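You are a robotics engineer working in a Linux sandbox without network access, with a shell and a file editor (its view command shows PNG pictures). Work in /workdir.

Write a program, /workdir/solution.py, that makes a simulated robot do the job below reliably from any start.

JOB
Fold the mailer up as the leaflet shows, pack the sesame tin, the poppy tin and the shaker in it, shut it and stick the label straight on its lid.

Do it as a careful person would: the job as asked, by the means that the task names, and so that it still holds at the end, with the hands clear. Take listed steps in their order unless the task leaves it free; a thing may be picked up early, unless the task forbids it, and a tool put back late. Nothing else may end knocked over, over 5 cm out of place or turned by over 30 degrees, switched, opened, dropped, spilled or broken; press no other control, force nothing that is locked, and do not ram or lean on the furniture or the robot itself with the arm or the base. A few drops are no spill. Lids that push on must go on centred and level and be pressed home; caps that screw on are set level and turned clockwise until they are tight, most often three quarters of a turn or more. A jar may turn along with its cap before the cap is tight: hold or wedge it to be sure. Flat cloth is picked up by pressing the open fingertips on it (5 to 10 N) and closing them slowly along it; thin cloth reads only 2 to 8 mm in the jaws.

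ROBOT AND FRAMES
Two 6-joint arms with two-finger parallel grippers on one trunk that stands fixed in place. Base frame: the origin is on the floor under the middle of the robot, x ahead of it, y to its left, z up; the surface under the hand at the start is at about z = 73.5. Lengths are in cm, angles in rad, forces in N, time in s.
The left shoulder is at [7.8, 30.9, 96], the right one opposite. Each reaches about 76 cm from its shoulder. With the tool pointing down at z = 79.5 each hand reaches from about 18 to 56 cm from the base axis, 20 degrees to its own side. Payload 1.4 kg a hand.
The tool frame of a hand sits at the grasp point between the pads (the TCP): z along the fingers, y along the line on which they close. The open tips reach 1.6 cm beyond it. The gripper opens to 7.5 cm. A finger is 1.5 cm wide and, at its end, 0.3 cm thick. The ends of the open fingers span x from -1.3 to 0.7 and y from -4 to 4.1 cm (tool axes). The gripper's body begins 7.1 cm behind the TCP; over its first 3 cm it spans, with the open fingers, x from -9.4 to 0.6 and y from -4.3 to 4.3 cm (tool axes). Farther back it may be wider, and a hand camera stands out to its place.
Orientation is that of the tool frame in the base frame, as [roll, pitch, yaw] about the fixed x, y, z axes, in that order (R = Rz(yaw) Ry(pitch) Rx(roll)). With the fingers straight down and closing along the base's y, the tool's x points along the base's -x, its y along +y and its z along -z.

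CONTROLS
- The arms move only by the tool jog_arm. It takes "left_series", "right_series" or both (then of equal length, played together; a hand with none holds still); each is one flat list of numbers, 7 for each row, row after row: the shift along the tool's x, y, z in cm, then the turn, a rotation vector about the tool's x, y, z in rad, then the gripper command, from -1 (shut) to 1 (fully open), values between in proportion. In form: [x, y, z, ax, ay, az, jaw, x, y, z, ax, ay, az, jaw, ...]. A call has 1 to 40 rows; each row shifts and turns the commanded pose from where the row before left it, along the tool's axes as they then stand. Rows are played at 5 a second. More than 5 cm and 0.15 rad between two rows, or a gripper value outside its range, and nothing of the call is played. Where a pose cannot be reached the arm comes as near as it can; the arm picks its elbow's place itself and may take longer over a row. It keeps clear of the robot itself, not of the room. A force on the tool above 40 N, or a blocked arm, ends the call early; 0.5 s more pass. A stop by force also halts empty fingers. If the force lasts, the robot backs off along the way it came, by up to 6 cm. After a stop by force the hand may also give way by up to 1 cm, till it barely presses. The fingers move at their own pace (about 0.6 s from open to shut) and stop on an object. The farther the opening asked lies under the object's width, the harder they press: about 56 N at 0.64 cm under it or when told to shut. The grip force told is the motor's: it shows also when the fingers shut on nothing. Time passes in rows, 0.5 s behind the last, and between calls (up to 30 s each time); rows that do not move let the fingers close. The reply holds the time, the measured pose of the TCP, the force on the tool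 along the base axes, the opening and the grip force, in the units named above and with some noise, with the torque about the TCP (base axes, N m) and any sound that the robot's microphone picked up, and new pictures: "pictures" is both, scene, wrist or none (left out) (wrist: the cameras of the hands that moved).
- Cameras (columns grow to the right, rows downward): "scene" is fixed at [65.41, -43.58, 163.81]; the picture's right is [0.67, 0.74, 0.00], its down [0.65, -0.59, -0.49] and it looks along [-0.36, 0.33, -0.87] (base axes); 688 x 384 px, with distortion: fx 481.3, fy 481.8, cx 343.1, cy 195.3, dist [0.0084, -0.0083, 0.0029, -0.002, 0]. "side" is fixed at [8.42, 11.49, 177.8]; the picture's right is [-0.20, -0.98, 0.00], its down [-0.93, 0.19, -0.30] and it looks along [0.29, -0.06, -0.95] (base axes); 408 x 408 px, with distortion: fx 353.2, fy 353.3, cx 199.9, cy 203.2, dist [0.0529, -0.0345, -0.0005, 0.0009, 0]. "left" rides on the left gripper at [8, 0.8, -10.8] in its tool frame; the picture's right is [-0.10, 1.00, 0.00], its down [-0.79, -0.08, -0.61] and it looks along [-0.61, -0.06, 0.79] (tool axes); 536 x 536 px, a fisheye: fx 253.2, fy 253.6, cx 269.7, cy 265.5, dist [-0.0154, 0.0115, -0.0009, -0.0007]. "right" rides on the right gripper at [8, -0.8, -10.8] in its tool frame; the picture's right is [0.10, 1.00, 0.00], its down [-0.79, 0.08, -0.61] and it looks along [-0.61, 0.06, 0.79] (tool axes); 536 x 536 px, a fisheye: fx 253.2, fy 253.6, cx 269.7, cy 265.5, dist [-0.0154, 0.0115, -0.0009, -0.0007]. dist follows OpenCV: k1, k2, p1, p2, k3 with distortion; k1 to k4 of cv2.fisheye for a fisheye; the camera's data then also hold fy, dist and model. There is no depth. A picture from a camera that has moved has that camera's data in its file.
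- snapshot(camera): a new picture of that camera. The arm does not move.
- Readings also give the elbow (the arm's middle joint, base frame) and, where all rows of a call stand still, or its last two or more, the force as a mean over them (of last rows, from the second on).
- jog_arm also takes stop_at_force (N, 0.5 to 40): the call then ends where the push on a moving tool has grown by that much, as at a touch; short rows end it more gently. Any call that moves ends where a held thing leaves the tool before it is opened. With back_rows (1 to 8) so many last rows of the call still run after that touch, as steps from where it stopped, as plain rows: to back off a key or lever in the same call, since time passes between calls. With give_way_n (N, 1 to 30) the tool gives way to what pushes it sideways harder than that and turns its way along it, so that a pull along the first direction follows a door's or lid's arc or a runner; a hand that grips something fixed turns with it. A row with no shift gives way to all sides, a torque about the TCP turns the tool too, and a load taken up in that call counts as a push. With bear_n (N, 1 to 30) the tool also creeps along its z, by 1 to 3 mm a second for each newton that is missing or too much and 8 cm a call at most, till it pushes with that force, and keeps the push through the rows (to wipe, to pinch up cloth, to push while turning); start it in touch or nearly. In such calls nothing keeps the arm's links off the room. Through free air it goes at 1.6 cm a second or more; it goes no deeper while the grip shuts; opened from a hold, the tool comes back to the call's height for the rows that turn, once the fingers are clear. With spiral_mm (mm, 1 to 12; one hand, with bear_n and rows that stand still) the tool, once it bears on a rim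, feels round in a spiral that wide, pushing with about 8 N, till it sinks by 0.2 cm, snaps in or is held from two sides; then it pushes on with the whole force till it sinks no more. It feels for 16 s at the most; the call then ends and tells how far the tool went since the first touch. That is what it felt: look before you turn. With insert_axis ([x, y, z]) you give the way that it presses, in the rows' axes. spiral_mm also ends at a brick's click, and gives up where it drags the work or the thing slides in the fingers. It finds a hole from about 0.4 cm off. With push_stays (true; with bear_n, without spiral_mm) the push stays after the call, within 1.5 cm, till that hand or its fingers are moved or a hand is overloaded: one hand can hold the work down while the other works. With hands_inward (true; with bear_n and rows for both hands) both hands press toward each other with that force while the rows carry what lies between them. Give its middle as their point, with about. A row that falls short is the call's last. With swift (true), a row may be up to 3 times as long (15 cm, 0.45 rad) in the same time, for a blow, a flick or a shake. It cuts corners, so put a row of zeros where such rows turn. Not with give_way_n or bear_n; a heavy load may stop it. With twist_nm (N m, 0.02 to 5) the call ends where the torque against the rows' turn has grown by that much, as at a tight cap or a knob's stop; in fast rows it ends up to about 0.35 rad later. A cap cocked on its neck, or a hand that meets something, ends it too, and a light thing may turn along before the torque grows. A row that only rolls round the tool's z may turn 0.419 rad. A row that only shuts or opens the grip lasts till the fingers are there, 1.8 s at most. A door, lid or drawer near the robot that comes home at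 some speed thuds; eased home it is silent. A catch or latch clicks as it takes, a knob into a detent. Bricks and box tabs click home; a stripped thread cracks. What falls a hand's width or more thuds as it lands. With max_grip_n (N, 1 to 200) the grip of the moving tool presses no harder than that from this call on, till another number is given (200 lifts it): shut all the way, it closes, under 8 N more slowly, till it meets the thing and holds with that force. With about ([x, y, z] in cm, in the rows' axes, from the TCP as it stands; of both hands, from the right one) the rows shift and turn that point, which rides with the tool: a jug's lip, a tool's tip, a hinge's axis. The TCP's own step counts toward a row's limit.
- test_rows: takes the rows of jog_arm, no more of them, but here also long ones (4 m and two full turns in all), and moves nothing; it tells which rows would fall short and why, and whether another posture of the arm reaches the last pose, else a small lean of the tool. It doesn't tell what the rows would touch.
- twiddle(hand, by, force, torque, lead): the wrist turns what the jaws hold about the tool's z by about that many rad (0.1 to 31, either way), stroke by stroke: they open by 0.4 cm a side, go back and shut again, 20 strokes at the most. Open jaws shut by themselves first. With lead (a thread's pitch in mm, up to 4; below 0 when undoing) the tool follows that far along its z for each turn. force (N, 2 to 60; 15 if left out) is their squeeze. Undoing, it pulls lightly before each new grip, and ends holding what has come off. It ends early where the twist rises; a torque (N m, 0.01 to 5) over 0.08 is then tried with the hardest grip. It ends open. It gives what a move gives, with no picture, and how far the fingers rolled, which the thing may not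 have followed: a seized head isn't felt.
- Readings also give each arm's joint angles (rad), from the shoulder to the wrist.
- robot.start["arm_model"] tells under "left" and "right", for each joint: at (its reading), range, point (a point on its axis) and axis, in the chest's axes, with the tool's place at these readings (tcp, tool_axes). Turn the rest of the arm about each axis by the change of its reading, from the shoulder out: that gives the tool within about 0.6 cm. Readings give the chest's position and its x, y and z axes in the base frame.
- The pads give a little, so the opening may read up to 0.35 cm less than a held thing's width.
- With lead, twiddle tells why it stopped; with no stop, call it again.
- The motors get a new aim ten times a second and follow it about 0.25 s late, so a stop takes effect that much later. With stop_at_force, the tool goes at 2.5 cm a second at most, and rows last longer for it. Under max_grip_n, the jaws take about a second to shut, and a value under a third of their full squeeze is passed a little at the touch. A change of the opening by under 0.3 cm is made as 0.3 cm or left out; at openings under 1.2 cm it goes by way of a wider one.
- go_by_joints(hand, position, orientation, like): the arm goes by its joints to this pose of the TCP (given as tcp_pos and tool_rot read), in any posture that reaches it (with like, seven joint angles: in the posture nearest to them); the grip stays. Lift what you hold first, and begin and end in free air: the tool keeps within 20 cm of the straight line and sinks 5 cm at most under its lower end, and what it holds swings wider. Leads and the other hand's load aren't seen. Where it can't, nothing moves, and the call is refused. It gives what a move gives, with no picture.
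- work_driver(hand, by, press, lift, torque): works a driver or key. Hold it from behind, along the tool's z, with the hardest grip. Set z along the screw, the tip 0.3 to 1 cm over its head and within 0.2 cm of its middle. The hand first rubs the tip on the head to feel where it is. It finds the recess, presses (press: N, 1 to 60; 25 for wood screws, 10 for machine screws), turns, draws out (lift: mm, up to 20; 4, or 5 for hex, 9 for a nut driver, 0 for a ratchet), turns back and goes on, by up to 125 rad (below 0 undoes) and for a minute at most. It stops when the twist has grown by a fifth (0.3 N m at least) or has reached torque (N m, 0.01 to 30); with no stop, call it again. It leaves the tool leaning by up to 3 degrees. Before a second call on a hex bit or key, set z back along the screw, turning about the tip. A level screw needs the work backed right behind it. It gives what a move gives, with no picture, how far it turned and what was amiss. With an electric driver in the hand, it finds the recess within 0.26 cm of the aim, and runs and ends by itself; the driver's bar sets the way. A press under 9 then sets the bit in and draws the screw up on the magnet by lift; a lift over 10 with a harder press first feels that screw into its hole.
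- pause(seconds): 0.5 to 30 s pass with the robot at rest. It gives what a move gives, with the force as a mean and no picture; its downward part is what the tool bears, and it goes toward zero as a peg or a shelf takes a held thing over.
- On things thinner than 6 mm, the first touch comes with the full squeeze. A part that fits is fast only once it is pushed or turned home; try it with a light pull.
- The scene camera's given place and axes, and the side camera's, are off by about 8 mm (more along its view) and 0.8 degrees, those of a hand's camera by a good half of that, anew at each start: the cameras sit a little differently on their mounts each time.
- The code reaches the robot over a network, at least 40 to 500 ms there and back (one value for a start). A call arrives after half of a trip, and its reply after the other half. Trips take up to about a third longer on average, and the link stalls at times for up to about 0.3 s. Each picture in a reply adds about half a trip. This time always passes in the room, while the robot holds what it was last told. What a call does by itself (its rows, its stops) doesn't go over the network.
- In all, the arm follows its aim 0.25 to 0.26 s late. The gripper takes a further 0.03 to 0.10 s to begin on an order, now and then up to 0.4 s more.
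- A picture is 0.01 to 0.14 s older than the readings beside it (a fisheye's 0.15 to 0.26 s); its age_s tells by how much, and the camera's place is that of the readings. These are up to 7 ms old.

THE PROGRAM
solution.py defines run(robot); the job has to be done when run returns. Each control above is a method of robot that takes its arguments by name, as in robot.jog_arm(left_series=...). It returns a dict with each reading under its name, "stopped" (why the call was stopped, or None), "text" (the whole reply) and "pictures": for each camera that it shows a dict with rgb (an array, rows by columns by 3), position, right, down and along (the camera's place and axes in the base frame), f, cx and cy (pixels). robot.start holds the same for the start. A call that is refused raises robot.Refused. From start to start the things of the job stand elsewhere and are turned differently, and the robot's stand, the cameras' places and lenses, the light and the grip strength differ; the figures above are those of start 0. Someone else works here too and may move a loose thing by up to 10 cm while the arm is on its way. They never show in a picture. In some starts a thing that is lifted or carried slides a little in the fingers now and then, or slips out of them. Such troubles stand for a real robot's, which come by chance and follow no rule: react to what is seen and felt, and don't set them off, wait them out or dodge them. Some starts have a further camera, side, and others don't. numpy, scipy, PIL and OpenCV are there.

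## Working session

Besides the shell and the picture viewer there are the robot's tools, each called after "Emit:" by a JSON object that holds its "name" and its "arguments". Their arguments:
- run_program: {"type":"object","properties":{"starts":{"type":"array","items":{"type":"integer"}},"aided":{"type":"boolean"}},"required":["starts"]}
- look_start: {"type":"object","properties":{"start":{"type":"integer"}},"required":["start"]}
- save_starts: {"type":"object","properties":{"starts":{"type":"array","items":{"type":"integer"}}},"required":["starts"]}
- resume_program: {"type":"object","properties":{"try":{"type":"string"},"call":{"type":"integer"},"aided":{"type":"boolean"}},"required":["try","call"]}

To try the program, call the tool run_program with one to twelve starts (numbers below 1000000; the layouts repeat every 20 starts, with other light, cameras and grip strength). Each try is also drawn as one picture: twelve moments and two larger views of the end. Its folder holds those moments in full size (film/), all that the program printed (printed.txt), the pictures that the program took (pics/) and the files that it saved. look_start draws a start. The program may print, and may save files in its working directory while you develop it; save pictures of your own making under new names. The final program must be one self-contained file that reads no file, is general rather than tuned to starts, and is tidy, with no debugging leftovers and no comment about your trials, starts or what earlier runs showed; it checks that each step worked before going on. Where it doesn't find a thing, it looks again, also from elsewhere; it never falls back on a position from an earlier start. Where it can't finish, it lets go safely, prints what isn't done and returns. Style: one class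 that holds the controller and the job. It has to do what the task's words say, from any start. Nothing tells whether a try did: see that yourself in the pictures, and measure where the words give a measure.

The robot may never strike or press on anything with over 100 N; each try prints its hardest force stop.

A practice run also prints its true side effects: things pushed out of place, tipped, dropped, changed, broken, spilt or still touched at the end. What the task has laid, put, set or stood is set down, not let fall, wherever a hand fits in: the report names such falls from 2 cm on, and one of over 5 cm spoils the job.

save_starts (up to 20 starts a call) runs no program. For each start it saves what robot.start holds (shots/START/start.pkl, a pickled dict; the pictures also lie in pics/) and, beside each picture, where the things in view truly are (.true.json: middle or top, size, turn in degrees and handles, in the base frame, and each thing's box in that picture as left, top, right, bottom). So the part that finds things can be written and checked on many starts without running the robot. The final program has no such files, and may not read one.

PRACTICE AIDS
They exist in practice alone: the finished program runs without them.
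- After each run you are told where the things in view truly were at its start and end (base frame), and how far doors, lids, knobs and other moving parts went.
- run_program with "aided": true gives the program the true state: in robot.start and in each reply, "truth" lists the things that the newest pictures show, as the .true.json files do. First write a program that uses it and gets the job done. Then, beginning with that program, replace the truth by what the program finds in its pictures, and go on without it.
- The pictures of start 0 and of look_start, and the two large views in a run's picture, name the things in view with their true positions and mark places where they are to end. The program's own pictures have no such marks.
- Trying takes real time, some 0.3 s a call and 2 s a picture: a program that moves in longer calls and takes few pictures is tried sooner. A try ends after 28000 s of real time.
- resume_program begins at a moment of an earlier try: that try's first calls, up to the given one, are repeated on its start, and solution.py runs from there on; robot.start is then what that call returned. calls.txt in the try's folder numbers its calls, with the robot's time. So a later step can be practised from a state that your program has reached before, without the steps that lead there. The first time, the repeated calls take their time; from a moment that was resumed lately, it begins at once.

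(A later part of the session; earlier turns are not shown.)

Emit:
{"name": "run_program", "arguments": {"starts": [172,173,174,175,181,184,187,188,189,191,190,211], "aided": true}}

```text
start 172: the program ran to its end; ended at 805 s after 170 calls; force stops 0; side effects: none; picture: runs/084_start172/film.png
truly, at the start (base frame, cm): mailer middle [32.6, -5.9, 73.6], turned -124.0 degrees; sesame tin middle [39.4, 32.4, 74.7], turned -75.0 degrees; mailer inside top [33.0, -6.1, 73.8], turned -124.0 degrees; poppy tin middle [51.9, 33.0, 74.7], turned 64.0 degrees; shaker middle [50.1, 16.4, 75.2], turned 139.0 degrees; label middle [50.9, -33.4, 81.0], turned -121.0 degrees; mailer left inner wall middle [43.8, 10.9, 73.6], turned to 0.0 degrees (shut 90.0, open 0.0); mailer left front ear middle [32.8, 9.6, 73.6], turned to -0.0 degrees (shut 90.0, open 0.0); mailer left wall top middle [42.0, 8.3, 73.6], turned to 0.0 degrees (shut 90.0, open 0.0); mailer right outer wall middle [25.0, -17.3, 73.6], turned to 0.0 degrees (shut 90.0, open 0.0); mailer back wall middle [39.8, -10.6, 73.6], turned to -0.0 degrees (shut 90.0, open 0.0); mailer left outer wall middle [40.3, 5.6, 73.6], turned to 0.0 degrees (shut 90.0, open 0.0); mailer right back ear middle [32.5, -21.3, 73.6], turned to 0.0 degrees (shut 90.0, open 0.0); mailer right wall top middle [23.2, -20.0, 73.6], turned to 0.0 degrees (shut 90.0, open 0.0); mailer front wall middle [25.5, -1.2, 73.6], turned to 0.0 degrees (shut 90.0, open 0.0); mailer right front ear middle [18.5, -12.0, 73.6], turned to -0.0 degrees (shut 90.0, open 0.0)
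truly, at the end (base frame, cm): mailer middle [44.1, 5.4, 73.6], turned -63.0 degrees; sesame tin middle [47.9, 0.6, 75.0], turned -144.0 degrees; mailer inside top [44.4, 5.6, 73.8], turned -63.0 degrees; poppy tin middle [45.5, 5.6, 75.0], turned -5.0 degrees; shaker middle [42.0, 10.9, 75.5], turned 72.0 degrees; label middle [44.8, 3.7, 79.4], turned -63.0 degrees; mailer left wall top middle [39.3, 14.8, 79.5], turned to 80.6 degrees (shut 90.0, open 0.0); mailer left back ear middle [42.1, 16.2, 76.4], turned to 89.5 degrees (shut 90.0, open 0.0); mailer right front ear middle [46.0, -5.4, 76.4], turned to 89.7 degrees (shut 90.0, open 0.0); mailer right wall top middle [48.8, -4.0, 79.5], turned to 83.5 degrees (shut 90.0, open 0.0); mailer left outer wall middle [39.2, 15.1, 76.6], turned to 89.6 degrees (shut 90.0, open 0.0); mailer left inner wall middle [39.5, 14.4, 76.7], turned to 98.6 degrees (shut 90.0, open 0.0); mailer left lid wing middle [40.0, 13.6, 77.1], turned to 103.1 degrees (shut 90.0, open 0.0); mailer right outer wall middle [49.0, -4.3, 76.6], turned to 89.6 degrees (shut 90.0, open 0.0); mailer right inner wall middle [48.7, -3.7, 76.7], turned to 95.8 degrees (shut 90.0, open 0.0); mailer right lid wing middle [48.3, -2.9, 77.1], turned to 100.9 degrees (shut 90.0, open 0.0)
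truly, parts that move: mailer left inner wall turns from 90 (shut) to 0 (open) degrees: 0 at the start, 0 to 111.8 on the way, 98.6 at the end; mailer left front ear turns from 90 (shut) to 0 (open) degrees: -0 at the start, -43.7 to 172.1 on the way, 89.6 at the end; mailer left wall top turns from 90 (shut) to 0 (open) degrees: 0 at the start, 0 to 84.8 on the way, 80.6 at the end; mailer right outer wall turns from 90 (shut) to 0 (open) degrees: 0 at the start, 0 to 90.3 on the way, 89.6 at the end; mailer back wall turns from 90 (shut) to 0 (open) degrees: -0 at the start, -0 to 91.3 on the way, 91 at the end; mailer left outer wall turns from 90 (shut) to 0 (open) degrees: 0 at the start, -1 to 90.4 on the way, 89.6 at the end; mailer right back ear turns from 90 (shut) to 0 (open) degrees: 0 at the start, 0 to 91.3 on the way, 89.5 at the end; mailer right wall top turns from 90 (shut) to 0 (open) degrees: 0 at the start, 0 to 85.5 on the way, 83.5 at the end
While trying to crease the lid: stopped in row 3 (right hand): the arm was blocked; the commanded pose is now the measured one

start 173: the program ran to its end; ended at 765 s after 153 calls; force stops 0; side effects: none; picture: runs/084_start173/film.png
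truly, at the start (base frame, cm): mailer middle [30.4, 0.2, 73.6], turned -112.0 degrees; sesame tin middle [33.9, 27.6, 74.7], turned -176.0 degrees; mailer inside top [30.8, 0.1, 73.8], turned -112.0 degrees; poppy tin middle [48.3, 28.4, 74.7], turned 33.0 degrees; shaker middle [49.1, 38.8, 75.2], turned -1.0 degrees; label middle [31.3, -30.9, 81.0], turned -106.0 degrees; mailer left inner wall middle [38.1, 18.9, 73.6], turned to 0.0 degrees (shut 90.0, open 0.0); mailer right outer wall middle [25.2, -12.5, 73.6], turned to 0.0 degrees (shut 90.0, open 0.0); mailer left wall top middle [36.9, 16.0, 73.6], turned to 0.0 degrees (shut 90.0, open 0.0); mailer front wall middle [22.5, 3.5, 73.6], turned to 0.0 degrees (shut 90.0, open 0.0); mailer left front ear middle [27.6, 15.4, 73.6], turned to -0.0 degrees (shut 90.0, open 0.0); mailer right front ear middle [17.7, -8.6, 73.6], turned to -0.0 degrees (shut 90.0, open 0.0); mailer left outer wall middle [35.6, 13.0, 73.6], turned to 0.0 degrees (shut 90.0, open 0.0); mailer back wall middle [38.3, -3.0, 73.6], turned to -0.0 degrees (shut 90.0, open 0.0); mailer right wall top middle [24.0, -15.5, 73.6], turned to 0.0 degrees (shut 90.0, open 0.0); mailer right back ear middle [33.3, -15.0, 73.6], turned to 0.0 degrees (shut 90.0, open 0.0)
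truly, at the end (base frame, cm): mailer middle [40.1, 4.3, 73.6], turned -82.0 degrees; sesame tin middle [42.1, -0.7, 75.0], turned 88.0 degrees; mailer inside top [40.5, 4.3, 73.8], turned -82.0 degrees; shaker middle [39.8, 10.6, 75.5], turned -95.0 degrees; label middle [40.3, 2.0, 79.4], turned -81.0 degrees; mailer left wall top middle [38.7, 14.7, 79.5], turned to 82.6 degrees (shut 90.0, open 0.0); mailer right wall top middle [41.5, -6.2, 79.5], turned to 82.6 degrees (shut 90.0, open 0.0); mailer right front ear middle [38.3, -6.6, 76.4], turned to 89.5 degrees (shut 90.0, open 0.0); mailer left outer wall middle [38.6, 15.0, 76.6], turned to 89.6 degrees (shut 90.0, open 0.0); mailer left inner wall middle [38.7, 14.3, 76.7], turned to 96.6 degrees (shut 90.0, open 0.0); mailer left front ear middle [35.5, 14.3, 76.4], turned to 89.5 degrees (shut 90.0, open 0.0); mailer left lid wing middle [38.9, 13.4, 77.1], turned to 102.1 degrees (shut 90.0, open 0.0); mailer right outer wall middle [41.5, -6.5, 76.6], turned to 89.6 degrees (shut 90.0, open 0.0); mailer left back ear middle [41.8, 15.1, 76.4], turned to 89.5 degrees (shut 90.0, open 0.0); mailer right inner wall middle [41.4, -5.8, 76.7], turned to 96.7 degrees (shut 90.0, open 0.0); mailer right lid wing middle [41.3, -5.0, 77.1], turned to 100.5 degrees (shut 90.0, open 0.0)
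truly, parts that move: mailer left inner wall turns from 90 (shut) to 0 (open) degrees: 0 at the start, 0 to 108.6 on the way, 96.6 at the end; mailer right outer wall turns from 90 (shut) to 0 (open) degrees: 0 at the start, 0 to 90.2 on the way, 89.6 at the end; mailer left wall top turns from 90 (shut) to 0 (open) degrees: 0 at the start, 0 to 83.2 on the way, 82.6 at the end; mailer front wall turns from 90 (shut) to 0 (open) degrees: 0 at the start, 0 to 154.4 on the way, 89.4 at the end; mailer left front ear turns from 90 (shut) to 0 (open) degrees: -0 at the start, -47.6 to 172.1 on the way, 89.5 at the end; mailer right front ear turns from 90 (shut) to 0 (open) degrees: -0 at the start, -47.6 to 172.1 on the way, 89.5 at the end; mailer left outer wall turns from 90 (shut) to 0 (open) degrees: 0 at the start, 0 to 90.4 on the way, 89.6 at the end; mailer back wall turns from 90 (shut) to 0 (open) degrees: -0 at the start, -0 to 92.4 on the way, 91 at the end

start 174: the program ran to its end; ended at 773 s after 162 calls; force stops 0; side effects: none; picture: runs/084_start174/film.png
truly, at the start (base frame, cm): mailer middle [24.1, 1.2, 73.6], turned -102.0 degrees; sesame tin middle [39.5, 25.2, 74.7], turned -103.0 degrees; mailer inside top [24.5, 1.2, 73.8], turned -102.0 degrees; poppy tin middle [42.7, 34.9, 74.7], turned 168.0 degrees; shaker middle [55.3, 33.0, 75.2], turned -76.0 degrees; label middle [36.7, -28.6, 81.0], turned -123.0 degrees; mailer left inner wall middle [28.2, 21.0, 73.6], turned to 0.0 degrees (shut 90.0, open 0.0); mailer left wall top middle [27.5, 17.9, 73.6], turned to 0.0 degrees (shut 90.0, open 0.0); mailer left outer wall middle [26.9, 14.7, 73.6], turned to 0.0 degrees (shut 90.0, open 0.0); mailer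 back wall middle [32.5, -0.5, 73.6], turned to -0.0 degrees (shut 90.0, open 0.0); mailer left back ear middle [35.0, 12.2, 73.6], turned to 0.0 degrees (shut 90.0, open 0.0); mailer left front ear middle [18.5, 15.7, 73.6], turned to -0.0 degrees (shut 90.0, open 0.0); mailer right back ear middle [29.7, -13.2, 73.6], turned to 0.0 degrees (shut 90.0, open 0.0); mailer right outer wall middle [21.3, -12.2, 73.6], turned to 0.0 degrees (shut 90.0, open 0.0); mailer front wall middle [15.7, 3.0, 73.6], turned to -0.0 degrees (shut 90.0, open 0.0); mailer lid middle [40.7, -2.2, 73.6], turned to -0.0 degrees (shut 90.0, open 0.0)
truly, at the end (base frame, cm): mailer middle [44.6, 5.4, 73.6], turned -63.0 degrees; sesame tin middle [48.5, 0.8, 75.0], turned -159.0 degrees; mailer inside top [45.0, 5.6, 73.8], turned -63.0 degrees; label middle [45.7, 3.3, 79.4], turned -62.0 degrees; mailer left wall top middle [39.9, 14.8, 79.5], turned to 82.5 degrees (shut 90.0, open 0.0); mailer left back ear middle [42.7, 16.2, 76.4], turned to 89.5 degrees (shut 90.0, open 0.0); mailer left outer wall middle [39.7, 15.1, 76.6], turned to 89.6 degrees (shut 90.0, open 0.0); mailer right front ear middle [46.5, -5.4, 76.4], turned to 89.7 degrees (shut 90.0, open 0.0); mailer left inner wall middle [40.1, 14.4, 76.7], turned to 96.7 degrees (shut 90.0, open 0.0); mailer right wall top middle [49.4, -4.0, 79.5], turned to 83.2 degrees (shut 90.0, open 0.0); mailer left lid wing middle [40.5, 13.6, 77.1], turned to 103.1 degrees (shut 90.0, open 0.0); mailer left front ear middle [37.0, 13.3, 76.4], turned to 89.6 degrees (shut 90.0, open 0.0); mailer right outer wall middle [49.5, -4.3, 76.6], turned to 89.6 degrees (shut 90.0, open 0.0); mailer right inner wall middle [49.2, -3.7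, 76.7], turned to 96.1 degrees (shut 90.0, open 0.0); mailer right lid wing middle [48.9, -2.9, 77.1], turned to 100.2 degrees (shut 90.0, open 0.0); label feeder middle [39.9, -30.7, 77.2], turned -123.0 degrees
truly, parts that move: mailer left inner wall turns from 90 (shut) to 0 (open) degrees: 0 at the start, 0 to 110.6 on the way, 96.7 at the end; mailer left wall top turns from 90 (shut) to 0 (open) degrees: 0 at the start, 0 to 86.4 on the way, 82.5 at the end; mailer left outer wall turns from 90 (shut) to 0 (open) degrees: 0 at the start, -0.1 to 90.4 on the way, 89.6 at the end; mailer back wall turns from 90 (shut) to 0 (open) degrees: -0 at the start, -0.1 to 92.4 on the way, 91 at the end; mailer left back ear turns from 90 (shut) to 0 (open) degrees: 0 at the start, 0 to 94.2 on the way, 89.5 at the end; mailer left front ear turns from 90 (shut) to 0 (open) degrees: -0 at the start, -47.3 to 172.1 on the way, 89.6 at the end; mailer right back ear turns from 90 (shut) to 0 (open) degrees: 0 at the start, 0 to 91.6 on the way, 89.5 at the end; mailer right outer wall turns from 90 (shut) to 0 (open) degrees: 0 at the start, 0 to 89.9 on the way, 89.6 at the end
While trying to pack the poppy tin: the poppy tin has moved

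start 175: the program ran to its end; ended at 914 s after 184 calls; force stops 0; side effects: none; picture: runs/084_start175/film.png
truly, at the start (base frame, cm): mailer middle [35.4, 6.1, 73.6], turned -102.0 degrees; sesame tin middle [48.6, 30.6, 74.7], turned 19.0 degrees; mailer inside top [35.8, 6.0, 73.8], turned -102.0 degrees; poppy tin middle [61.1, 30.6, 74.7], turned 165.0 degrees; shaker middle [65.7, 39.2, 75.2], turned -172.0 degrees; label middle [59.0, -26.0, 81.0], turned -83.0 degrees; mailer right front ear middle [24.4, -4.7, 73.6], turned to -0.0 degrees (shut 90.0, open 0.0); mailer right outer wall middle [32.4, -7.3, 73.6], turned to 0.0 degrees (shut 90.0, open 0.0); mailer right wall top middle [31.7, -10.5, 73.6], turned to 0.0 degrees (shut 90.0, open 0.0); mailer front wall middle [27.0, 8.0, 73.6], turned to 0.0 degrees (shut 90.0, open 0.0); mailer right inner wall middle [31.0, -13.6, 73.6], turned to 0.0 degrees (shut 90.0, open 0.0); mailer left front ear middle [30.0, 20.6, 73.6], turned to -0.0 degrees (shut 90.0, open 0.0); mailer right back ear middle [40.8, -8.4, 73.6], turned to 0.0 degrees (shut 90.0, open 0.0); mailer left inner wall middle [39.7, 25.8, 73.6], turned to 0.0 degrees (shut 90.0, open 0.0); mailer left wall top middle [39.0, 22.7, 73.6], turned to 0.0 degrees (shut 90.0, open 0.0); mailer left outer wall middle [38.3, 19.6, 73.6], turned to 0.0 degrees (shut 90.0, open 0.0)
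truly, at the end (base frame, cm): mailer middle [44.3, 5.3, 73.6], turned -64.0 degrees; sesame tin middle [48.0, 0.9, 75.0], turned -46.0 degrees; mailer inside top [44.7, 5.4, 73.8], turned -64.0 degrees; poppy tin middle [45.0, 6.6, 75.0], turned 98.0 degrees; shaker middle [42.0, 11.1, 75.5], turned 119.0 degrees; label middle [45.5, 3.1, 79.4], turned -64.0 degrees; mailer left wall top middle [39.7, 14.7, 79.5], turned to 81.1 degrees (shut 90.0, open 0.0); mailer left back ear middle [42.5, 16.1, 76.4], turned to 89.5 degrees (shut 90.0, open 0.0); mailer right front ear middle [46.1, -5.6, 76.4], turned to 89.5 degrees (shut 90.0, open 0.0); mailer right wall top middle [48.9, -4.2, 79.5], turned to 83.0 degrees (shut 90.0, open 0.0); mailer left outer wall middle [39.5, 15.0, 76.6], turned to 89.6 degrees (shut 90.0, open 0.0); mailer left inner wall middle [39.8, 14.4, 76.7], turned to 98.1 degrees (shut 90.0, open 0.0); mailer left lid wing middle [40.3, 13.6, 77.1], turned to 101.4 degrees (shut 90.0, open 0.0); mailer right outer wall middle [49.1, -4.5, 76.6], turned to 89.6 degrees (shut 90.0, open 0.0); mailer left front ear middle [36.8, 13.3, 76.4], turned to 89.9 degrees (shut 90.0, open 0.0); mailer right inner wall middle [48.8, -3.8, 76.7], turned to 96.2 degrees (shut 90.0, open 0.0)
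truly, parts that move: mailer right front ear turns from 90 (shut) to 0 (open) degrees: -0 at the start, -49.3 to 172.1 on the way, 89.5 at the end; mailer right outer wall turns from 90 (shut) to 0 (open) degrees: 0 at the start, 0 to 90.4 on the way, 89.6 at the end; mailer right wall top turns from 90 (shut) to 0 (open) degrees: 0 at the start, 0 to 83 on the way, 83 at the end; mailer front wall turns from 90 (shut) to 0 (open) degrees: 0 at the start, 0 to 154.9 on the way, 89.4 at the end; mailer right inner wall turns from 90 (shut) to 0 (open) degrees: 0 at the start, 0 to 107.9 on the way, 96.2 at the end; mailer left front ear turns from 90 (shut) to 0 (open) degrees: -0 at the start, -49.3 to 172.1 on the way, 89.9 at the end; mailer right back ear turns from 90 (shut) to 0 (open) degrees: 0 at the start, 0 to 91.3 on the way, 89.5 at the end; mailer left inner wall turns from 90 (shut) to 0 (open) degrees: 0 at the start, 0 to 112.3 on the way, 98.1 at the end
While trying to crease the lid: stopped in row 9 (right hand): the arm was blocked; the commanded pose is now the measured one
While trying to crease the lid: stopped in row 18 (right hand): the arm was blocked; the commanded pose is now the measured one

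start 181: the program ran to its end; ended at 805 s after 164 calls; force stops 0; side effects: none; picture: runs/084_start181/film.png
truly, at the start (base frame, cm): mailer middle [25.5, 11.1, 73.6], turned -90.0 degrees; sesame tin middle [57.1, 25.4, 74.7], turned -97.0 degrees; mailer inside top [25.9, 11.1, 73.8], turned -90.0 degrees; poppy tin middle [54.5, 40.0, 74.7], turned 159.0 degrees; shaker middle [35.9, 33.9, 75.2], turned 44.0 degrees; label middle [40.8, -25.1, 81.0], turned -64.0 degrees; mailer right outer wall middle [25.5, -2.7, 73.6], turned to 0.0 degrees (shut 90.0, open 0.0); mailer right wall top middle [25.6, -5.9, 73.6], turned to 0.0 degrees (shut 90.0, open 0.0); mailer right back ear middle [34.0, -1.9, 73.6], turned to 0.0 degrees (shut 90.0, open 0.0); mailer right inner wall middle [25.6, -9.1, 73.6], turned to 0.0 degrees (shut 90.0, open 0.0); mailer right front ear middle [17.1, -2.0, 73.6], turned to -0.0 degrees (shut 90.0, open 0.0); mailer left wall top middle [25.4, 28.0, 73.6], turned to 0.0 degrees (shut 90.0, open 0.0); mailer left inner wall middle [25.4, 31.2, 73.6], turned to 0.0 degrees (shut 90.0, open 0.0); mailer left outer wall middle [25.4, 24.8, 73.6], turned to 0.0 degrees (shut 90.0, open 0.0); mailer left back ear middle [33.8, 24.1, 73.6], turned to 0.0 degrees (shut 90.0, open 0.0); mailer back wall middle [34.0, 11.1, 73.6], turned to -0.0 degrees (shut 90.0, open 0.0)
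truly, at the end (base frame, cm): mailer middle [44.5, 5.2, 73.6], turned -63.0 degrees; sesame tin middle [48.0, 0.9, 75.0], turned -156.0 degrees; poppy tin middle [45.3, 6.9, 75.0], turned 82.0 degrees; shaker middle [42.5, 11.2, 75.5], turned -29.0 degrees; label middle [45.5, 3.3, 79.4], turned -62.0 degrees; mailer left wall top middle [39.7, 14.5, 79.5], turned to 82.2 degrees (shut 90.0, open 0.0); label feeder middle [44.2, -23.5, 77.2], turned -64.0 degrees; mailer left back ear middle [42.5, 15.9, 76.4], turned to 89.5 degrees (shut 90.0, open 0.0); mailer left outer wall middle [39.6, 14.8, 76.6], turned to 89.6 degrees (shut 90.0, open 0.0); mailer left inner wall middle [39.9, 14.2, 76.7], turned to 97.0 degrees (shut 90.0, open 0.0); mailer right wall top middle [49.3, -4.2, 79.5], turned to 82.2 degrees (shut 90.0, open 0.0); mailer right front ear middle [46.4, -5.7, 76.4], turned to 89.6 degrees (shut 90.0, open 0.0); mailer left lid wing middle [40.3, 13.5, 77.1], turned to 101.5 degrees (shut 90.0, open 0.0); mailer left front ear middle [36.9, 13.1, 76.4], turned to 89.6 degrees (shut 90.0, open 0.0); mailer right outer wall middle [49.4, -4.5, 76.6], turned to 89.6 degrees (shut 90.0, open 0.0); mailer right inner wall middle [49.1, -3.9, 76.7], turned to 97.0 degrees (shut 90.0, open 0.0)
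truly, parts that move: mailer right outer wall turns from 90 (shut) to 0 (open) degrees: 0 at the start, 0 to 90 on the way, 89.6 at the end; mailer right wall top turns from 90 (shut) to 0 (open) degrees: 0 at the start, 0 to 91 on the way, 82.2 at the end; mailer right back ear turns from 90 (shut) to 0 (open) degrees: 0 at the start, 0 to 91.7 on the way, 89.5 at the end; mailer right inner wall turns from 90 (shut) to 0 (open) degrees: 0 at the start, -0.1 to 110.1 on the way, 97 at the end; mailer right front ear turns from 90 (shut) to 0 (open) degrees: -0 at the start, -52.6 to 172.1 on the way, 89.6 at the end; mailer left wall top turns from 90 (shut) to 0 (open) degrees: 0 at the start, 0 to 83.5 on the way, 82.2 at the end; mailer left inner wall turns from 90 (shut) to 0 (open) degrees: 0 at the start, 0 to 106.2 on the way, 97 at the end; mailer left outer wall turns from 90 (shut) to 0 (open) degrees: 0 at the start, -0.2 to 90.1 on the way, 89.6 at the end

start 184: the program ran to its end; ended at 767 s after 155 calls; force stops 1, the hardest at 40 N; side effects: none; picture: runs/084_start184/film.png
truly, at the start (base frame, cm): mailer middle [26.8, 7.2, 73.6], turned -90.0 degrees; sesame tin middle [35.5, 43.1, 74.7], turned -73.0 degrees; mailer inside top [27.2, 7.2, 73.8], turned -90.0 degrees; poppy tin middle [33.3, 35.1, 74.7], turned 82.0 degrees; shaker middle [46.5, 34.9, 75.2], turned 67.0 degrees; label middle [34.9, -31.7, 81.0], turned -63.0 degrees; mailer left inner wall middle [26.9, 27.4, 73.6], turned to 0.0 degrees (shut 90.0, open 0.0); mailer right outer wall middle [26.8, -6.6, 73.6], turned to 0.0 degrees (shut 90.0, open 0.0); mailer left wall top middle [26.9, 24.2, 73.6], turned to 0.0 degrees (shut 90.0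, open 0.0); mailer back wall middle [35.4, 7.2, 73.6], turned to -0.0 degrees (shut 90.0, open 0.0); mailer front wall middle [18.3, 7.2, 73.6], turned to 0.0 degrees (shut 90.0, open 0.0); mailer right back ear middle [35.2, -5.8, 73.6], turned to 0.0 degrees (shut 90.0, open 0.0); mailer left outer wall middle [26.9, 20.9, 73.6], turned to 0.0 degrees (shut 90.0, open 0.0); mailer right front ear middle [18.4, -5.8, 73.6], turned to -0.0 degrees (shut 90.0, open 0.0); mailer right wall top middle [26.8, -9.8, 73.6], turned to 0.0 degrees (shut 90.0, open 0.0); mailer left back ear middle [35.3, 20.2, 73.6], turned to 0.0 degrees (shut 90.0, open 0.0)
truly, at the end (base frame, cm): mailer middle [44.2, 5.5, 73.6], turned -61.0 degrees; sesame tin middle [47.9, 0.7, 75.0], turned -160.0 degrees; poppy tin middle [44.8, 6.5, 75.0], turned -11.0 degrees; shaker middle [41.6, 11.3, 75.5], turned 0.0 degrees; label middle [45.6, 3.3, 79.4], turned -61.0 degrees; mailer left wall top middle [39.2, 14.8, 79.5], turned to 81.9 degrees (shut 90.0, open 0.0); mailer left back ear middle [41.9, 16.2, 76.4], turned to 89.5 degrees (shut 90.0, open 0.0); mailer left outer wall middle [39.1, 15.1, 76.6], turned to 89.6 degrees (shut 90.0, open 0.0); mailer right front ear middle [46.5, -5.2, 76.4], turned to 89.7 degrees (shut 90.0, open 0.0); mailer right wall top middle [49.3, -3.7, 79.5], turned to 83.8 degrees (shut 90.0, open 0.0); mailer left inner wall middle [39.4, 14.4, 76.7], turned to 97.3 degrees (shut 90.0, open 0.0); mailer left lid wing middle [39.9, 13.7, 77.1], turned to 102.1 degrees (shut 90.0, open 0.0); mailer left front ear middle [36.4, 13.2, 76.4], turned to 89.7 degrees (shut 90.0, open 0.0); mailer right outer wall middle [49.4, -4.0, 76.6], turned to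 89.6 degrees (shut 90.0, open 0.0); mailer right inner wall middle [49.1, -3.4, 76.7], turned to 95.4 degrees (shut 90.0, open 0.0); mailer right lid wing middle [48.7, -2.6, 77.1], turned to 100.3 degrees (shut 90.0, open 0.0)
truly, parts that move: mailer left inner wall turns from 90 (shut) to 0 (open) degrees: 0 at the start, 0 to 110.1 on the way, 97.3 at the end; mailer right outer wall turns from 90 (shut) to 0 (open) degrees: 0 at the start, 0 to 90.4 on the way, 89.6 at the end; mailer left wall top turns from 90 (shut) to 0 (open) degrees: 0 at the start, 0 to 84.1 on the way, 81.9 at the end; mailer back wall turns from 90 (shut) to 0 (open) degrees: -0 at the start, -0 to 92.4 on the way, 91.1 at the end; mailer front wall turns from 90 (shut) to 0 (open) degrees: 0 at the start, 0 to 152.4 on the way, 89.3 at the end; mailer right back ear turns from 90 (shut) to 0 (open) degrees: 0 at the start, 0 to 91.4 on the way, 89.5 at the end; mailer left outer wall turns from 90 (shut) to 0 (open) degrees: 0 at the start, 0 to 90.3 on the way, 89.6 at the end; mailer right front ear turns from 90 (shut) to 0 (open) degrees: -0 at the start, -40.4 to 172.1 on the way, 89.7 at the end
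While trying to fold the right back ear: stopped in row 16 (left hand): the force on the tool passed its limit at 40 N (the readings are from after the stop); the commanded pose is now the measured one

start 187: the program ran to its end; ended at 862 s after 180 calls; force stops 0; side effects: none; picture: runs/084_start187/film.png
truly, at the start (base frame, cm): mailer middle [28.1, -4.4, 73.6], turned -114.0 degrees; sesame tin middle [63.5, 10.9, 74.7], turned 111.0 degrees; mailer inside top [28.4, -4.5, 73.8], turned -114.0 degrees; poppy tin middle [34.5, 29.2, 74.7], turned 3.0 degrees; shaker middle [50.5, 25.3, 75.2], turned 51.0 degrees; label middle [47.5, -36.8, 81.0], turned -83.0 degrees; mailer left inner wall middle [36.1, 14.1, 73.6], turned to 0.0 degrees (shut 90.0, open 0.0); mailer left wall top middle [34.9, 11.2, 73.6], turned to 0.0 degrees (shut 90.0, open 0.0); mailer left front ear middle [25.5, 10.9, 73.6], turned to -0.0 degrees (shut 90.0, open 0.0); mailer left outer wall middle [33.6, 8.2, 73.6], turned to 0.0 degrees (shut 90.0, open 0.0); mailer back wall middle [35.9, -7.8, 73.6], turned to -0.0 degrees (shut 90.0, open 0.0); mailer right back ear middle [30.6, -19.6, 73.6], turned to 0.0 degrees (shut 90.0, open 0.0); mailer right outer wall middle [22.6, -17.0, 73.6], turned to 0.0 degrees (shut 90.0, open 0.0); mailer left back ear middle [41.0, 4.1, 73.6], turned to 0.0 degrees (shut 90.0, open 0.0); mailer right wall top middle [21.3, -19.9, 73.6], turned to 0.0 degrees (shut 90.0, open 0.0); mailer lid middle [43.6, -11.2, 73.6], turned to -0.0 degrees (shut 90.0, open 0.0)
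truly, at the end (base frame, cm): mailer middle [43.8, 5.6, 73.6], turned -63.0 degrees; sesame tin middle [47.3, 1.6, 75.0], turned 87.0 degrees; mailer inside top [44.1, 5.7, 73.8], turned -63.0 degrees; poppy tin middle [44.4, 6.4, 75.0], turned -63.0 degrees; shaker middle [41.3, 11.3, 75.5], turned -12.0 degrees; label middle [44.8, 3.8, 79.4], turned -62.0 degrees; mailer left wall top middle [38.9, 14.9, 79.5], turned to 83.0 degrees (shut 90.0, open 0.0); mailer left back ear middle [41.7, 16.3, 76.4], turned to 89.5 degrees (shut 90.0, open 0.0); mailer left outer wall middle [38.8, 15.2, 76.6], turned to 89.6 degrees (shut 90.0, open 0.0); mailer left inner wall middle [39.1, 14.6, 76.7], turned to 96.2 degrees (shut 90.0, open 0.0); mailer right front ear middle [45.8, -5.2, 76.4], turned to 89.7 degrees (shut 90.0, open 0.0); mailer left lid wing middle [39.6, 13.8, 77.1], turned to 102.9 degrees (shut 90.0, open 0.0); mailer right wall top middle [48.6, -3.8, 79.5], turned to 83.8 degrees (shut 90.0, open 0.0); mailer left front ear middle [36.1, 13.4, 76.4], turned to 89.5 degrees (shut 90.0, open 0.0); mailer right outer wall middle [48.8, -4.1, 76.6], turned to 89.6 degrees (shut 90.0, open 0.0); mailer right inner wall middle [48.4, -3.4, 76.7], turned to 95.4 degrees (shut 90.0, open 0.0)
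truly, parts that move: mailer left inner wall turns from 90 (shut) to 0 (open) degrees: 0 at the start, -0.1 to 111 on the way, 96.2 at the end; mailer left wall top turns from 90 (shut) to 0 (open) degrees: 0 at the start, 0 to 85.5 on the way, 83 at the end; mailer left front ear turns from 90 (shut) to 0 (open) degrees: -0 at the start, -37.6 to 172.1 on the way, 89.5 at the end; mailer left outer wall turns from 90 (shut) to 0 (open) degrees: 0 at the start, 0 to 90.2 on the way, 89.6 at the end; mailer back wall turns from 90 (shut) to 0 (open) degrees: -0 at the start, -0 to 92.4 on the way, 91.1 at the end; mailer right back ear turns from 90 (shut) to 0 (open) degrees: 0 at the start, 0 to 91.4 on the way, 89.5 at the end; mailer right outer wall turns from 90 (shut) to 0 (open) degrees: 0 at the start, 0 to 90 on the way, 89.6 at the end; mailer left back ear turns from 90 (shut) to 0 (open) degrees: 0 at the start, 0 to 95 on the way, 89.5 at the end
While trying to set the shaker aside: the shaker has moved

start 188: the program ran to its end; ended at 822 s after 169 calls; force stops 0; side effects: none; picture: runs/084_start188/film.png
truly, at the start (base frame, cm): mailer middle [32.3, 1.7, 73.6], turned -110.0 degrees; sesame tin middle [34.6, 33.0, 74.7], turned 116.0 degrees; mailer inside top [32.7, 1.6, 73.8], turned -110.0 degrees; poppy tin middle [53.1, 24.3, 74.7], turned -133.0 degrees; shaker middle [46.4, 34.4, 75.2], turned 132.0 degrees; label middle [42.8, -35.0, 81.0], turned -120.0 degrees; mailer right outer wall middle [27.6, -11.2, 73.6], turned to 0.0 degrees (shut 90.0, open 0.0); mailer right front ear middle [19.9, -7.6, 73.6], turned to -0.0 degrees (shut 90.0, open 0.0); mailer right wall top middle [26.5, -14.3,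 73.6], turned to 0.0 degrees (shut 90.0, open 0.0); mailer left front ear middle [28.8, 16.8, 73.6], turned to -0.0 degrees (shut 90.0, open 0.0); mailer left inner wall middle [39.2, 20.7, 73.6], turned to 0.0 degrees (shut 90.0, open 0.0); mailer left wall top middle [38.1, 17.7, 73.6], turned to 0.0 degrees (shut 90.0, open 0.0); mailer front wall middle [24.3, 4.6, 73.6], turned to 0.0 degrees (shut 90.0, open 0.0); mailer right inner wall middle [25.4, -17.2, 73.6], turned to 0.0 degrees (shut 90.0, open 0.0); mailer right back ear middle [35.8, -13.4, 73.6], turned to 0.0 degrees (shut 90.0, open 0.0); mailer left outer wall middle [37.0, 14.6, 73.6], turned to 0.0 degrees (shut 90.0, open 0.0)
truly, at the end (base frame, cm): mailer middle [44.4, 5.3, 73.6], turned -64.0 degrees; sesame tin middle [48.0, 0.8, 75.0], turned 46.0 degrees; mailer inside top [44.7, 5.5, 73.8], turned -64.0 degrees; poppy tin middle [45.8, 5.9, 75.0], turned 163.0 degrees; label middle [45.4, 3.5, 79.4], turned -65.0 degrees; mailer left wall top middle [39.7, 14.7, 79.5], turned to 81.9 degrees (shut 90.0, open 0.0); mailer left back ear middle [42.5, 16.1, 76.4], turned to 89.5 degrees (shut 90.0, open 0.0); mailer left outer wall middle [39.6, 15.0, 76.6], turned to 89.6 degrees (shut 90.0, open 0.0); mailer right wall top middle [49.0, -4.1, 79.5], turned to 83.8 degrees (shut 90.0, open 0.0); mailer right front ear middle [46.2, -5.5, 76.4], turned to 89.6 degrees (shut 90.0, open 0.0); mailer left inner wall middle [39.9, 14.4, 76.7], turned to 97.3 degrees (shut 90.0, open 0.0); mailer left lid wing middle [40.3, 13.6, 77.1], turned to 103.1 degrees (shut 90.0, open 0.0); mailer left front ear middle [36.9, 13.3, 76.4], turned to 89.5 degrees (shut 90.0, open 0.0); mailer right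 outer wall middle [49.2, -4.4, 76.6], turned to 89.6 degrees (shut 90.0, open 0.0); mailer right inner wall middle [48.9, -3.8, 76.7], turned to 95.4 degrees (shut 90.0, open 0.0); mailer front wall middle [39.3, 2.8, 76.5], turned to 89.4 degrees (shut 90.0, open 0.0)
truly, parts that move: mailer right outer wall turns from 90 (shut) to 0 (open) degrees: 0 at the start, 0 to 90.3 on the way, 89.6 at the end; mailer right front ear turns from 90 (shut) to 0 (open) degrees: -0 at the start, -28.7 to 172.1 on the way, 89.6 at the end; mailer right wall top turns from 90 (shut) to 0 (open) degrees: 0 at the start, 0 to 84.9 on the way, 83.8 at the end; mailer left front ear turns from 90 (shut) to 0 (open) degrees: -0 at the start, -28.7 to 172.1 on the way, 89.5 at the end; mailer left inner wall turns from 90 (shut) to 0 (open) degrees: 0 at the start, 0 to 110.6 on the way, 97.3 at the end; mailer left wall top turns from 90 (shut) to 0 (open) degrees: 0 at the start, 0 to 93.4 on the way, 81.9 at the end; mailer front wall turns from 90 (shut) to 0 (open) degrees: 0 at the start, 0 to 149 on the way, 89.4 at the end; mailer right inner wall turns from 90 (shut) to 0 (open) degrees: 0 at the start, 0 to 109.8 on the way, 95.4 at the end
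While trying to set the shaker aside: the shaker has moved

start 189: the program ran to its end; ended at 804 s after 158 calls; force stops 0; side effects: none; picture: runs/084_start189/film.png
truly, at the start (base frame, cm): mailer middle [29.0, -1.5, 73.6], turned -127.0 degrees; sesame tin middle [36.8, 38.8, 74.7], turned 52.0 degrees; mailer inside top [29.3, -1.8, 73.8], turned -127.0 degrees; poppy tin middle [51.8, 8.1, 74.7], turned 168.0 degrees; shaker middle [46.5, 31.3, 75.2], turned -143.0 degrees; label middle [33.7, -39.5, 81.0], turned -91.0 degrees; mailer back wall middle [35.8, -6.7, 73.6], turned to -0.0 degrees (shut 90.0, open 0.0); mailer right back ear middle [27.8, -17.0, 73.6], turned to 0.0 degrees (shut 90.0, open 0.0); mailer right outer wall middle [20.7, -12.5, 73.6], turned to 0.0 degrees (shut 90.0, open 0.0); mailer lid middle [42.5, -11.8, 73.6], turned to -0.0 degrees (shut 90.0, open 0.0); mailer right lid wing middle [35.4, -21.2, 73.6], turned to 0.0 degrees (shut 90.0, open 0.0); mailer right wall top middle [18.7, -15.1, 73.6], turned to 0.0 degrees (shut 90.0, open 0.0); mailer front wall middle [22.2, 3.6, 73.6], turned to 0.0 degrees (shut 90.0, open 0.0); mailer left front ear middle [30.1, 13.9, 73.6], turned to -0.0 degrees (shut 90.0, open 0.0); mailer right front ear middle [14.4, -6.8, 73.6], turned to -0.0 degrees (shut 90.0, open 0.0); mailer left back ear middle [43.5, 3.7, 73.6], turned to 0.0 degrees (shut 90.0, open 0.0)
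truly, at the end (base frame, cm): mailer middle [44.3, 5.4, 73.6], turned -64.0 degrees; sesame tin middle [47.9, 0.5, 75.0], turned -42.0 degrees; mailer inside top [44.6, 5.6, 73.8], turned -64.0 degrees; poppy tin middle [45.2, 6.1, 75.0], turned 128.0 degrees; shaker middle [41.9, 10.9, 75.5], turned 153.0 degrees; label middle [45.0, 3.4, 79.4], turned -64.0 degrees; mailer left wall top middle [39.6, 14.8, 79.5], turned to 83.4 degrees (shut 90.0, open 0.0); mailer left back ear middle [42.4, 16.2, 76.4], turned to 89.5 degrees (shut 90.0, open 0.0); mailer left outer wall middle [39.5, 15.1, 76.6], turned to 89.6 degrees (shut 90.0, open 0.0); mailer right front ear middle [46.1, -5.4, 76.4], turned to 89.6 degrees (shut 90.0, open 0.0); mailer right wall top middle [49.0, -4.0, 79.5], turned to 83.5 degrees (shut 90.0, open 0.0); mailer left inner wall middle [39.8, 14.5, 76.7], turned to 95.8 degrees (shut 90.0, open 0.0); mailer left lid wing middle [40.2, 13.7, 77.1], turned to 103.2 degrees (shut 90.0, open 0.0); mailer left front ear middle [36.8, 13.4, 76.4], turned to 89.5 degrees (shut 90.0, open 0.0); mailer right outer wall middle [49.1, -4.3, 76.6], turned to 89.6 degrees (shut 90.0, open 0.0); mailer right inner wall middle [48.8, -3.7, 76.7], turned to 95.7 degrees (shut 90.0, open 0.0)
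truly, parts that move: mailer back wall turns from 90 (shut) to 0 (open) degrees: -0 at the start, -0.1 to 92.2 on the way, 91 at the end; mailer right back ear turns from 90 (shut) to 0 (open) degrees: 0 at the start, 0 to 91.2 on the way, 89.5 at the end; mailer right outer wall turns from 90 (shut) to 0 (open) degrees: 0 at the start, 0 to 90 on the way, 89.6 at the end; mailer lid turns from 90 (shut) to 0 (open) degrees: -0 at the start, -0.6 to 91.4 on the way, 91.4 at the end; mailer right lid wing turns from 90 (shut) to 0 (open) degrees: 0 at the start, 0 to 172 on the way, 100.2 at the end; mailer right wall top turns from 90 (shut) to 0 (open) degrees: 0 at the start, 0 to 89.9 on the way, 83.5 at the end; mailer front wall turns from 90 (shut) to 0 (open) degrees: 0 at the start, 0 to 152.8 on the way, 89.3 at the end; mailer left front ear turns from 90 (shut) to 0 (open) degrees: -0 at the start, -42.3 to 172 on the way, 89.5 at the end
While trying to set the sesame tin aside: the sesame tin has moved

start 191: the program ran to its end; ended at 893 s after 180 calls; force stops 0; side effects: none; picture: runs/084_start191/film.png
truly, at the start (base frame, cm): mailer middle [24.5, 4.5, 73.6], turned -80.0 degrees; sesame tin middle [56.9, 20.2, 74.7], turned 72.0 degrees; mailer inside top [24.9, 4.5, 73.8], turned -80.0 degrees; poppy tin middle [43.6, 28.6, 74.7], turned 134.0 degrees; shaker middle [30.5, 40.1, 75.2], turned -170.0 degrees; label middle [38.5, -21.4, 81.0], turned -128.0 degrees; mailer right outer wall middle [26.8, -9.1, 73.6], turned to 0.0 degrees (shut 90.0, open 0.0); mailer right wall top middle [27.3, -12.3, 73.6], turned to 0.0 degrees (shut 90.0, open 0.0); mailer right back ear middle [34.9, -6.9, 73.6], turned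 to 0.0 degrees (shut 90.0, open 0.0); mailer right inner wall middle [27.8, -15.4, 73.6], turned to 0.0 degrees (shut 90.0, open 0.0); mailer right front ear middle [18.3, -9.7, 73.6], turned to -0.0 degrees (shut 90.0, open 0.0); mailer back wall middle [32.9, 5.9, 73.6], turned to -0.0 degrees (shut 90.0, open 0.0); mailer left back ear middle [30.6, 18.7, 73.6], turned to 0.0 degrees (shut 90.0, open 0.0); mailer left inner wall middle [21.1, 24.4, 73.6], turned to 0.0 degrees (shut 90.0, open 0.0); mailer left lid wing middle [39.3, 19.0, 73.6], turned to 0.0 degrees (shut 90.0, open 0.0); mailer front wall middle [16.1, 3.1, 73.6], turned to -0.0 degrees (shut 90.0, open 0.0)
truly, at the end (base frame, cm): mailer middle [44.4, 5.2, 73.6], turned -63.0 degrees; sesame tin middle [48.1, 0.7, 75.0], turned 0.0 degrees; mailer inside top [44.7, 5.4, 73.8], turned -63.0 degrees; poppy tin middle [45.5, 6.3, 75.0], turned 74.0 degrees; shaker middle [42.1, 11.1, 75.5], turned 103.0 degrees; label middle [45.7, 3.0, 79.4], turned -62.0 degrees; mailer left wall top middle [39.6, 14.6, 79.5], turned to 81.9 degrees (shut 90.0, open 0.0); label feeder middle [41.5, -23.7, 77.2], turned -128.0 degrees; mailer left back ear middle [42.4, 16.0, 76.4], turned to 89.5 degrees (shut 90.0, open 0.0); mailer left outer wall middle [39.5, 14.9, 76.6], turned to 89.6 degrees (shut 90.0, open 0.0); mailer left inner wall middle [39.8, 14.3, 76.7], turned to 97.3 degrees (shut 90.0, open 0.0); mailer left lid wing middle [40.2, 13.5, 77.1], turned to 102.1 degrees (shut 90.0, open 0.0); mailer right front ear middle [46.3, -5.6, 76.4], turned to 89.6 degrees (shut 90.0, open 0.0); mailer right wall top middle [49.1, -4.2, 79.5], turned to 82.4 degrees (shut 90.0, open 0.0); mailer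 right outer wall middle [49.3, -4.5, 76.6], turned to 89.6 degrees (shut 90.0, open 0.0); mailer right inner wall middle [49.0, -3.8, 76.7], turned to 96.9 degrees (shut 90.0, open 0.0)
truly, parts that move: mailer right outer wall turns from 90 (shut) to 0 (open) degrees: 0 at the start, 0 to 90.2 on the way, 89.6 at the end; mailer right wall top turns from 90 (shut) to 0 (open) degrees: 0 at the start, 0 to 84.9 on the way, 82.4 at the end; mailer right back ear turns from 90 (shut) to 0 (open) degrees: 0 at the start, 0 to 92.2 on the way, 89.5 at the end; mailer right inner wall turns from 90 (shut) to 0 (open) degrees: 0 at the start, 0 to 107.8 on the way, 96.9 at the end; mailer right front ear turns from 90 (shut) to 0 (open) degrees: -0 at the start, -49.2 to 172.1 on the way, 89.6 at the end; mailer back wall turns from 90 (shut) to 0 (open) degrees: -0 at the start, -0 to 92.4 on the way, 91.1 at the end; mailer left back ear turns from 90 (shut) to 0 (open) degrees: 0 at the start, 0 to 91.5 on the way, 89.5 at the end; mailer left inner wall turns from 90 (shut) to 0 (open) degrees: 0 at the start, 0 to 110.3 on the way, 97.3 at the end
While trying to raise the walls: the back ear slipped
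While trying to raise the walls: the back ear slipped
While trying to pack the sesame tin: the sesame tin has moved

start 190: the program ran to its end; ended at 795 s after 165 calls; force stops 0; side effects: none; picture: runs/084_start190/film.png
truly, at the start (base frame, cm): mailer middle [35.1, -11.0, 73.6], turned -76.0 degrees; sesame tin middle [51.0, 29.3, 74.7], turned -170.0 degrees; mailer inside top [35.5, -10.9, 73.8], turned -76.0 degrees; poppy tin middle [57.1, 15.7, 74.7], turned 38.0 degrees; shaker middle [40.4, 22.3, 75.2], turned -137.0 degrees; label middle [35.4, -40.6, 81.0], turned -105.0 degrees; mailer left inner wall middle [30.2, 8.6, 73.6], turned to 0.0 degrees (shut 90.0, open 0.0); mailer left wall top middle [31.0, 5.5, 73.6], turned to 0.0 degrees (shut 90.0, open 0.0); mailer left outer wall middle [31.7, 2.4, 73.6], turned to 0.0 degrees (shut 90.0, open 0.0); mailer left back ear middle [40.1, 3.7, 73.6], turned to 0.0 degrees (shut 90.0, open 0.0); mailer front wall middle [26.8, -13.1, 73.6], turned to 0.0 degrees (shut 90.0, open 0.0); mailer left front ear middle [23.8, -0.5, 73.6], turned to -0.0 degrees (shut 90.0, open 0.0); mailer back wall middle [43.4, -8.9, 73.6], turned to -0.0 degrees (shut 90.0, open 0.0); mailer left lid wing middle [48.7, 4.7, 73.6], turned to 0.0 degrees (shut 90.0, open 0.0); mailer right front ear middle [30.1, -25.6, 73.6], turned to -0.0 degrees (shut 90.0, open 0.0); mailer right outer wall middle [38.5, -24.3, 73.6], turned to 0.0 degrees (shut 90.0, open 0.0)
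truly, at the end (base frame, cm): mailer middle [44.0, 5.6, 73.6], turned -62.0 degrees; sesame tin middle [48.0, 0.9, 75.0], turned 127.0 degrees; poppy tin middle [44.7, 7.0, 75.0], turned -8.0 degrees; label middle [45.3, 3.5, 79.4], turned -63.0 degrees; mailer left wall top middle [39.1, 15.0, 79.5], turned to 82.7 degrees (shut 90.0, open 0.0); mailer left back ear middle [41.8, 16.4, 76.4], turned to 89.5 degrees (shut 90.0, open 0.0); mailer right front ear middle [46.0, -5.1, 76.4], turned to 89.9 degrees (shut 90.0, open 0.0); mailer right wall top middle [48.9, -3.7, 79.5], turned to 83.2 degrees (shut 90.0, open 0.0); mailer left outer wall middle [38.9, 15.3, 76.6], turned to 89.6 degrees (shut 90.0, open 0.0); mailer left inner wall middle [39.3, 14.6, 76.7], turned to 96.6 degrees (shut 90.0, open 0.0); mailer left lid wing middle [39.7, 13.8, 77.1], turned to 103.1 degrees (shut 90.0, open 0.0); mailer right outer wall middle [49.0, -4.0, 76.6], turned to 89.6 degrees (shut 90.0, open 0.0); mailer left front ear middle [36.3, 13.5, 76.4], turned to 89.6 degrees (shut 90.0, open 0.0); mailer right inner wall middle [48.7, -3.3, 76.7], turned to 96.1 degrees (shut 90.0, open 0.0); mailer front wall middle [39.0, 3.0, 76.5], turned to 89.4 degrees (shut 90.0, open 0.0); mailer tuck flap middle [39.2, 3.1, 76.4], turned to 88.2 degrees (shut 90.0, open 0.0)
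truly, parts that move: mailer left inner wall turns from 90 (shut) to 0 (open) degrees: 0 at the start, 0 to 108.1 on the way, 96.6 at the end; mailer left wall top turns from 90 (shut) to 0 (open) degrees: 0 at the start, 0 to 85.7 on the way, 82.7 at the end; mailer left outer wall turns from 90 (shut) to 0 (open) degrees: 0 at the start, -0.9 to 90.2 on the way, 89.6 at the end; mailer left back ear turns from 90 (shut) to 0 (open) degrees: 0 at the start, 0 to 92.5 on the way, 89.5 at the end; mailer front wall turns from 90 (shut) to 0 (open) degrees: 0 at the start, 0 to 153.1 on the way, 89.4 at the end; mailer left front ear turns from 90 (shut) to 0 (open) degrees: -0 at the start, -43.3 to 172.1 on the way, 89.6 at the end; mailer back wall turns from 90 (shut) to 0 (open) degrees: -0 at the start, -0 to 91.3 on the way, 91 at the end; mailer left lid wing turns from 90 (shut) to 0 (open) degrees: 0 at the start, 0 to 172 on the way, 103.1 at the end
While trying to pack the shaker: the shaker has moved

start 211: the program ran to its end; ended at 802 s after 163 calls; force stops 0; side effects: none; picture: runs/084_start211/film.png
truly, at the start (base frame, cm): mailer middle [24.5, 4.5, 73.6], turned -80.0 degrees; sesame tin middle [56.9, 20.1, 74.7], turned 72.0 degrees; mailer inside top [24.9, 4.5, 73.8], turned -80.0 degrees; poppy tin middle [43.6, 28.6, 74.7], turned 134.0 degrees; shaker middle [30.6, 40.0, 75.2], turned -170.0 degrees; label middle [38.5, -21.4, 81.0], turned -128.0 degrees; mailer back wall middle [32.9, 5.9, 73.6], turned to -0.0 degrees (shut 90.0, open 0.0); mailer right outer wall middle [26.8, -9.1, 73.6], turned to 0.0 degrees (shut 90.0, open 0.0); mailer right back ear middle [34.9, -6.9, 73.6], turned to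 0.0 degrees (shut 90.0, open 0.0); mailer right wall top middle [27.3, -12.3, 73.6], turned to 0.0 degrees (shut 90.0, open 0.0); mailer front wall middle [16.1, 3.0, 73.6], turned to -0.0 degrees (shut 90.0, open 0.0); mailer right front ear middle [18.3, -9.7, 73.6], turned to -0.0 degrees (shut 90.0, open 0.0); mailer right inner wall middle [27.8, -15.4, 73.6], turned to 0.0 degrees (shut 90.0, open 0.0); mailer lid middle [41.2, 7.3, 73.6], turned to -0.0 degrees (shut 90.0, open 0.0); mailer right lid wing middle [43.2, -4.4, 73.6], turned to 0.0 degrees (shut 90.0, open 0.0); mailer left back ear middle [30.6, 18.7, 73.6], turned to 0.0 degrees (shut 90.0, open 0.0)
truly, at the end (base frame, cm): mailer middle [44.4, 5.3, 73.6], turned -63.0 degrees; sesame tin middle [48.0, 0.3, 75.0], turned 17.0 degrees; poppy tin middle [45.3, 5.9, 75.0], turned 72.0 degrees; shaker middle [42.2, 10.6, 75.5], turned 105.0 degrees; label middle [46.2, 2.9, 79.4], turned -64.0 degrees; mailer left wall top middle [39.6, 14.6, 79.5], turned to 82.4 degrees (shut 90.0, open 0.0); label feeder middle [41.5, -23.7, 77.2], turned -128.0 degrees; mailer left back ear middle [42.4, 16.0, 76.4], turned to 89.5 degrees (shut 90.0, open 0.0); mailer left outer wall middle [39.5, 14.9, 76.6], turned to 89.6 degrees (shut 90.0, open 0.0); mailer right front ear middle [46.4, -5.5, 76.4], turned to 89.8 degrees (shut 90.0, open 0.0); mailer right wall top middle [49.3, -4.1, 79.5], turned to 84.0 degrees (shut 90.0, open 0.0); mailer left inner wall middle [39.8, 14.3, 76.7], turned to 96.8 degrees (shut 90.0, open 0.0); mailer left lid wing middle [40.3, 13.5, 77.1], turned to 103.0 degrees (shut 90.0, open 0.0); mailer right outer wall middle [49.4, -4.4, 76.6], turned to 89.6 degrees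 (shut 90.0, open 0.0); mailer right inner wall middle [49.1, -3.7, 76.7], turned to 95.3 degrees (shut 90.0, open 0.0); mailer front wall middle [39.4, 2.7, 76.5], turned to 89.4 degrees (shut 90.0, open 0.0)
truly, parts that move: mailer back wall turns from 90 (shut) to 0 (open) degrees: -0 at the start, -0 to 91.3 on the way, 91 at the end; mailer right outer wall turns from 90 (shut) to 0 (open) degrees: 0 at the start, 0 to 89.9 on the way, 89.6 at the end; mailer right back ear turns from 90 (shut) to 0 (open) degrees: 0 at the start, 0 to 92.2 on the way, 89.5 at the end; mailer right wall top turns from 90 (shut) to 0 (open) degrees: 0 at the start, 0 to 85.9 on the way, 84 at the end; mailer front wall turns from 90 (shut) to 0 (open) degrees: -0 at the start, -0 to 154.9 on the way, 89.4 at the end; mailer right front ear turns from 90 (shut) to 0 (open) degrees: -0 at the start, -49.3 to 172.1 on the way, 89.8 at the end; mailer right inner wall turns from 90 (shut) to 0 (open) degrees: 0 at the start, -0.1 to 109.7 on the way, 95.3 at the end; mailer lid turns from 90 (shut) to 0 (open) degrees: -0 at the start, -0.5 to 91.4 on the way, 91.4 at the end
```

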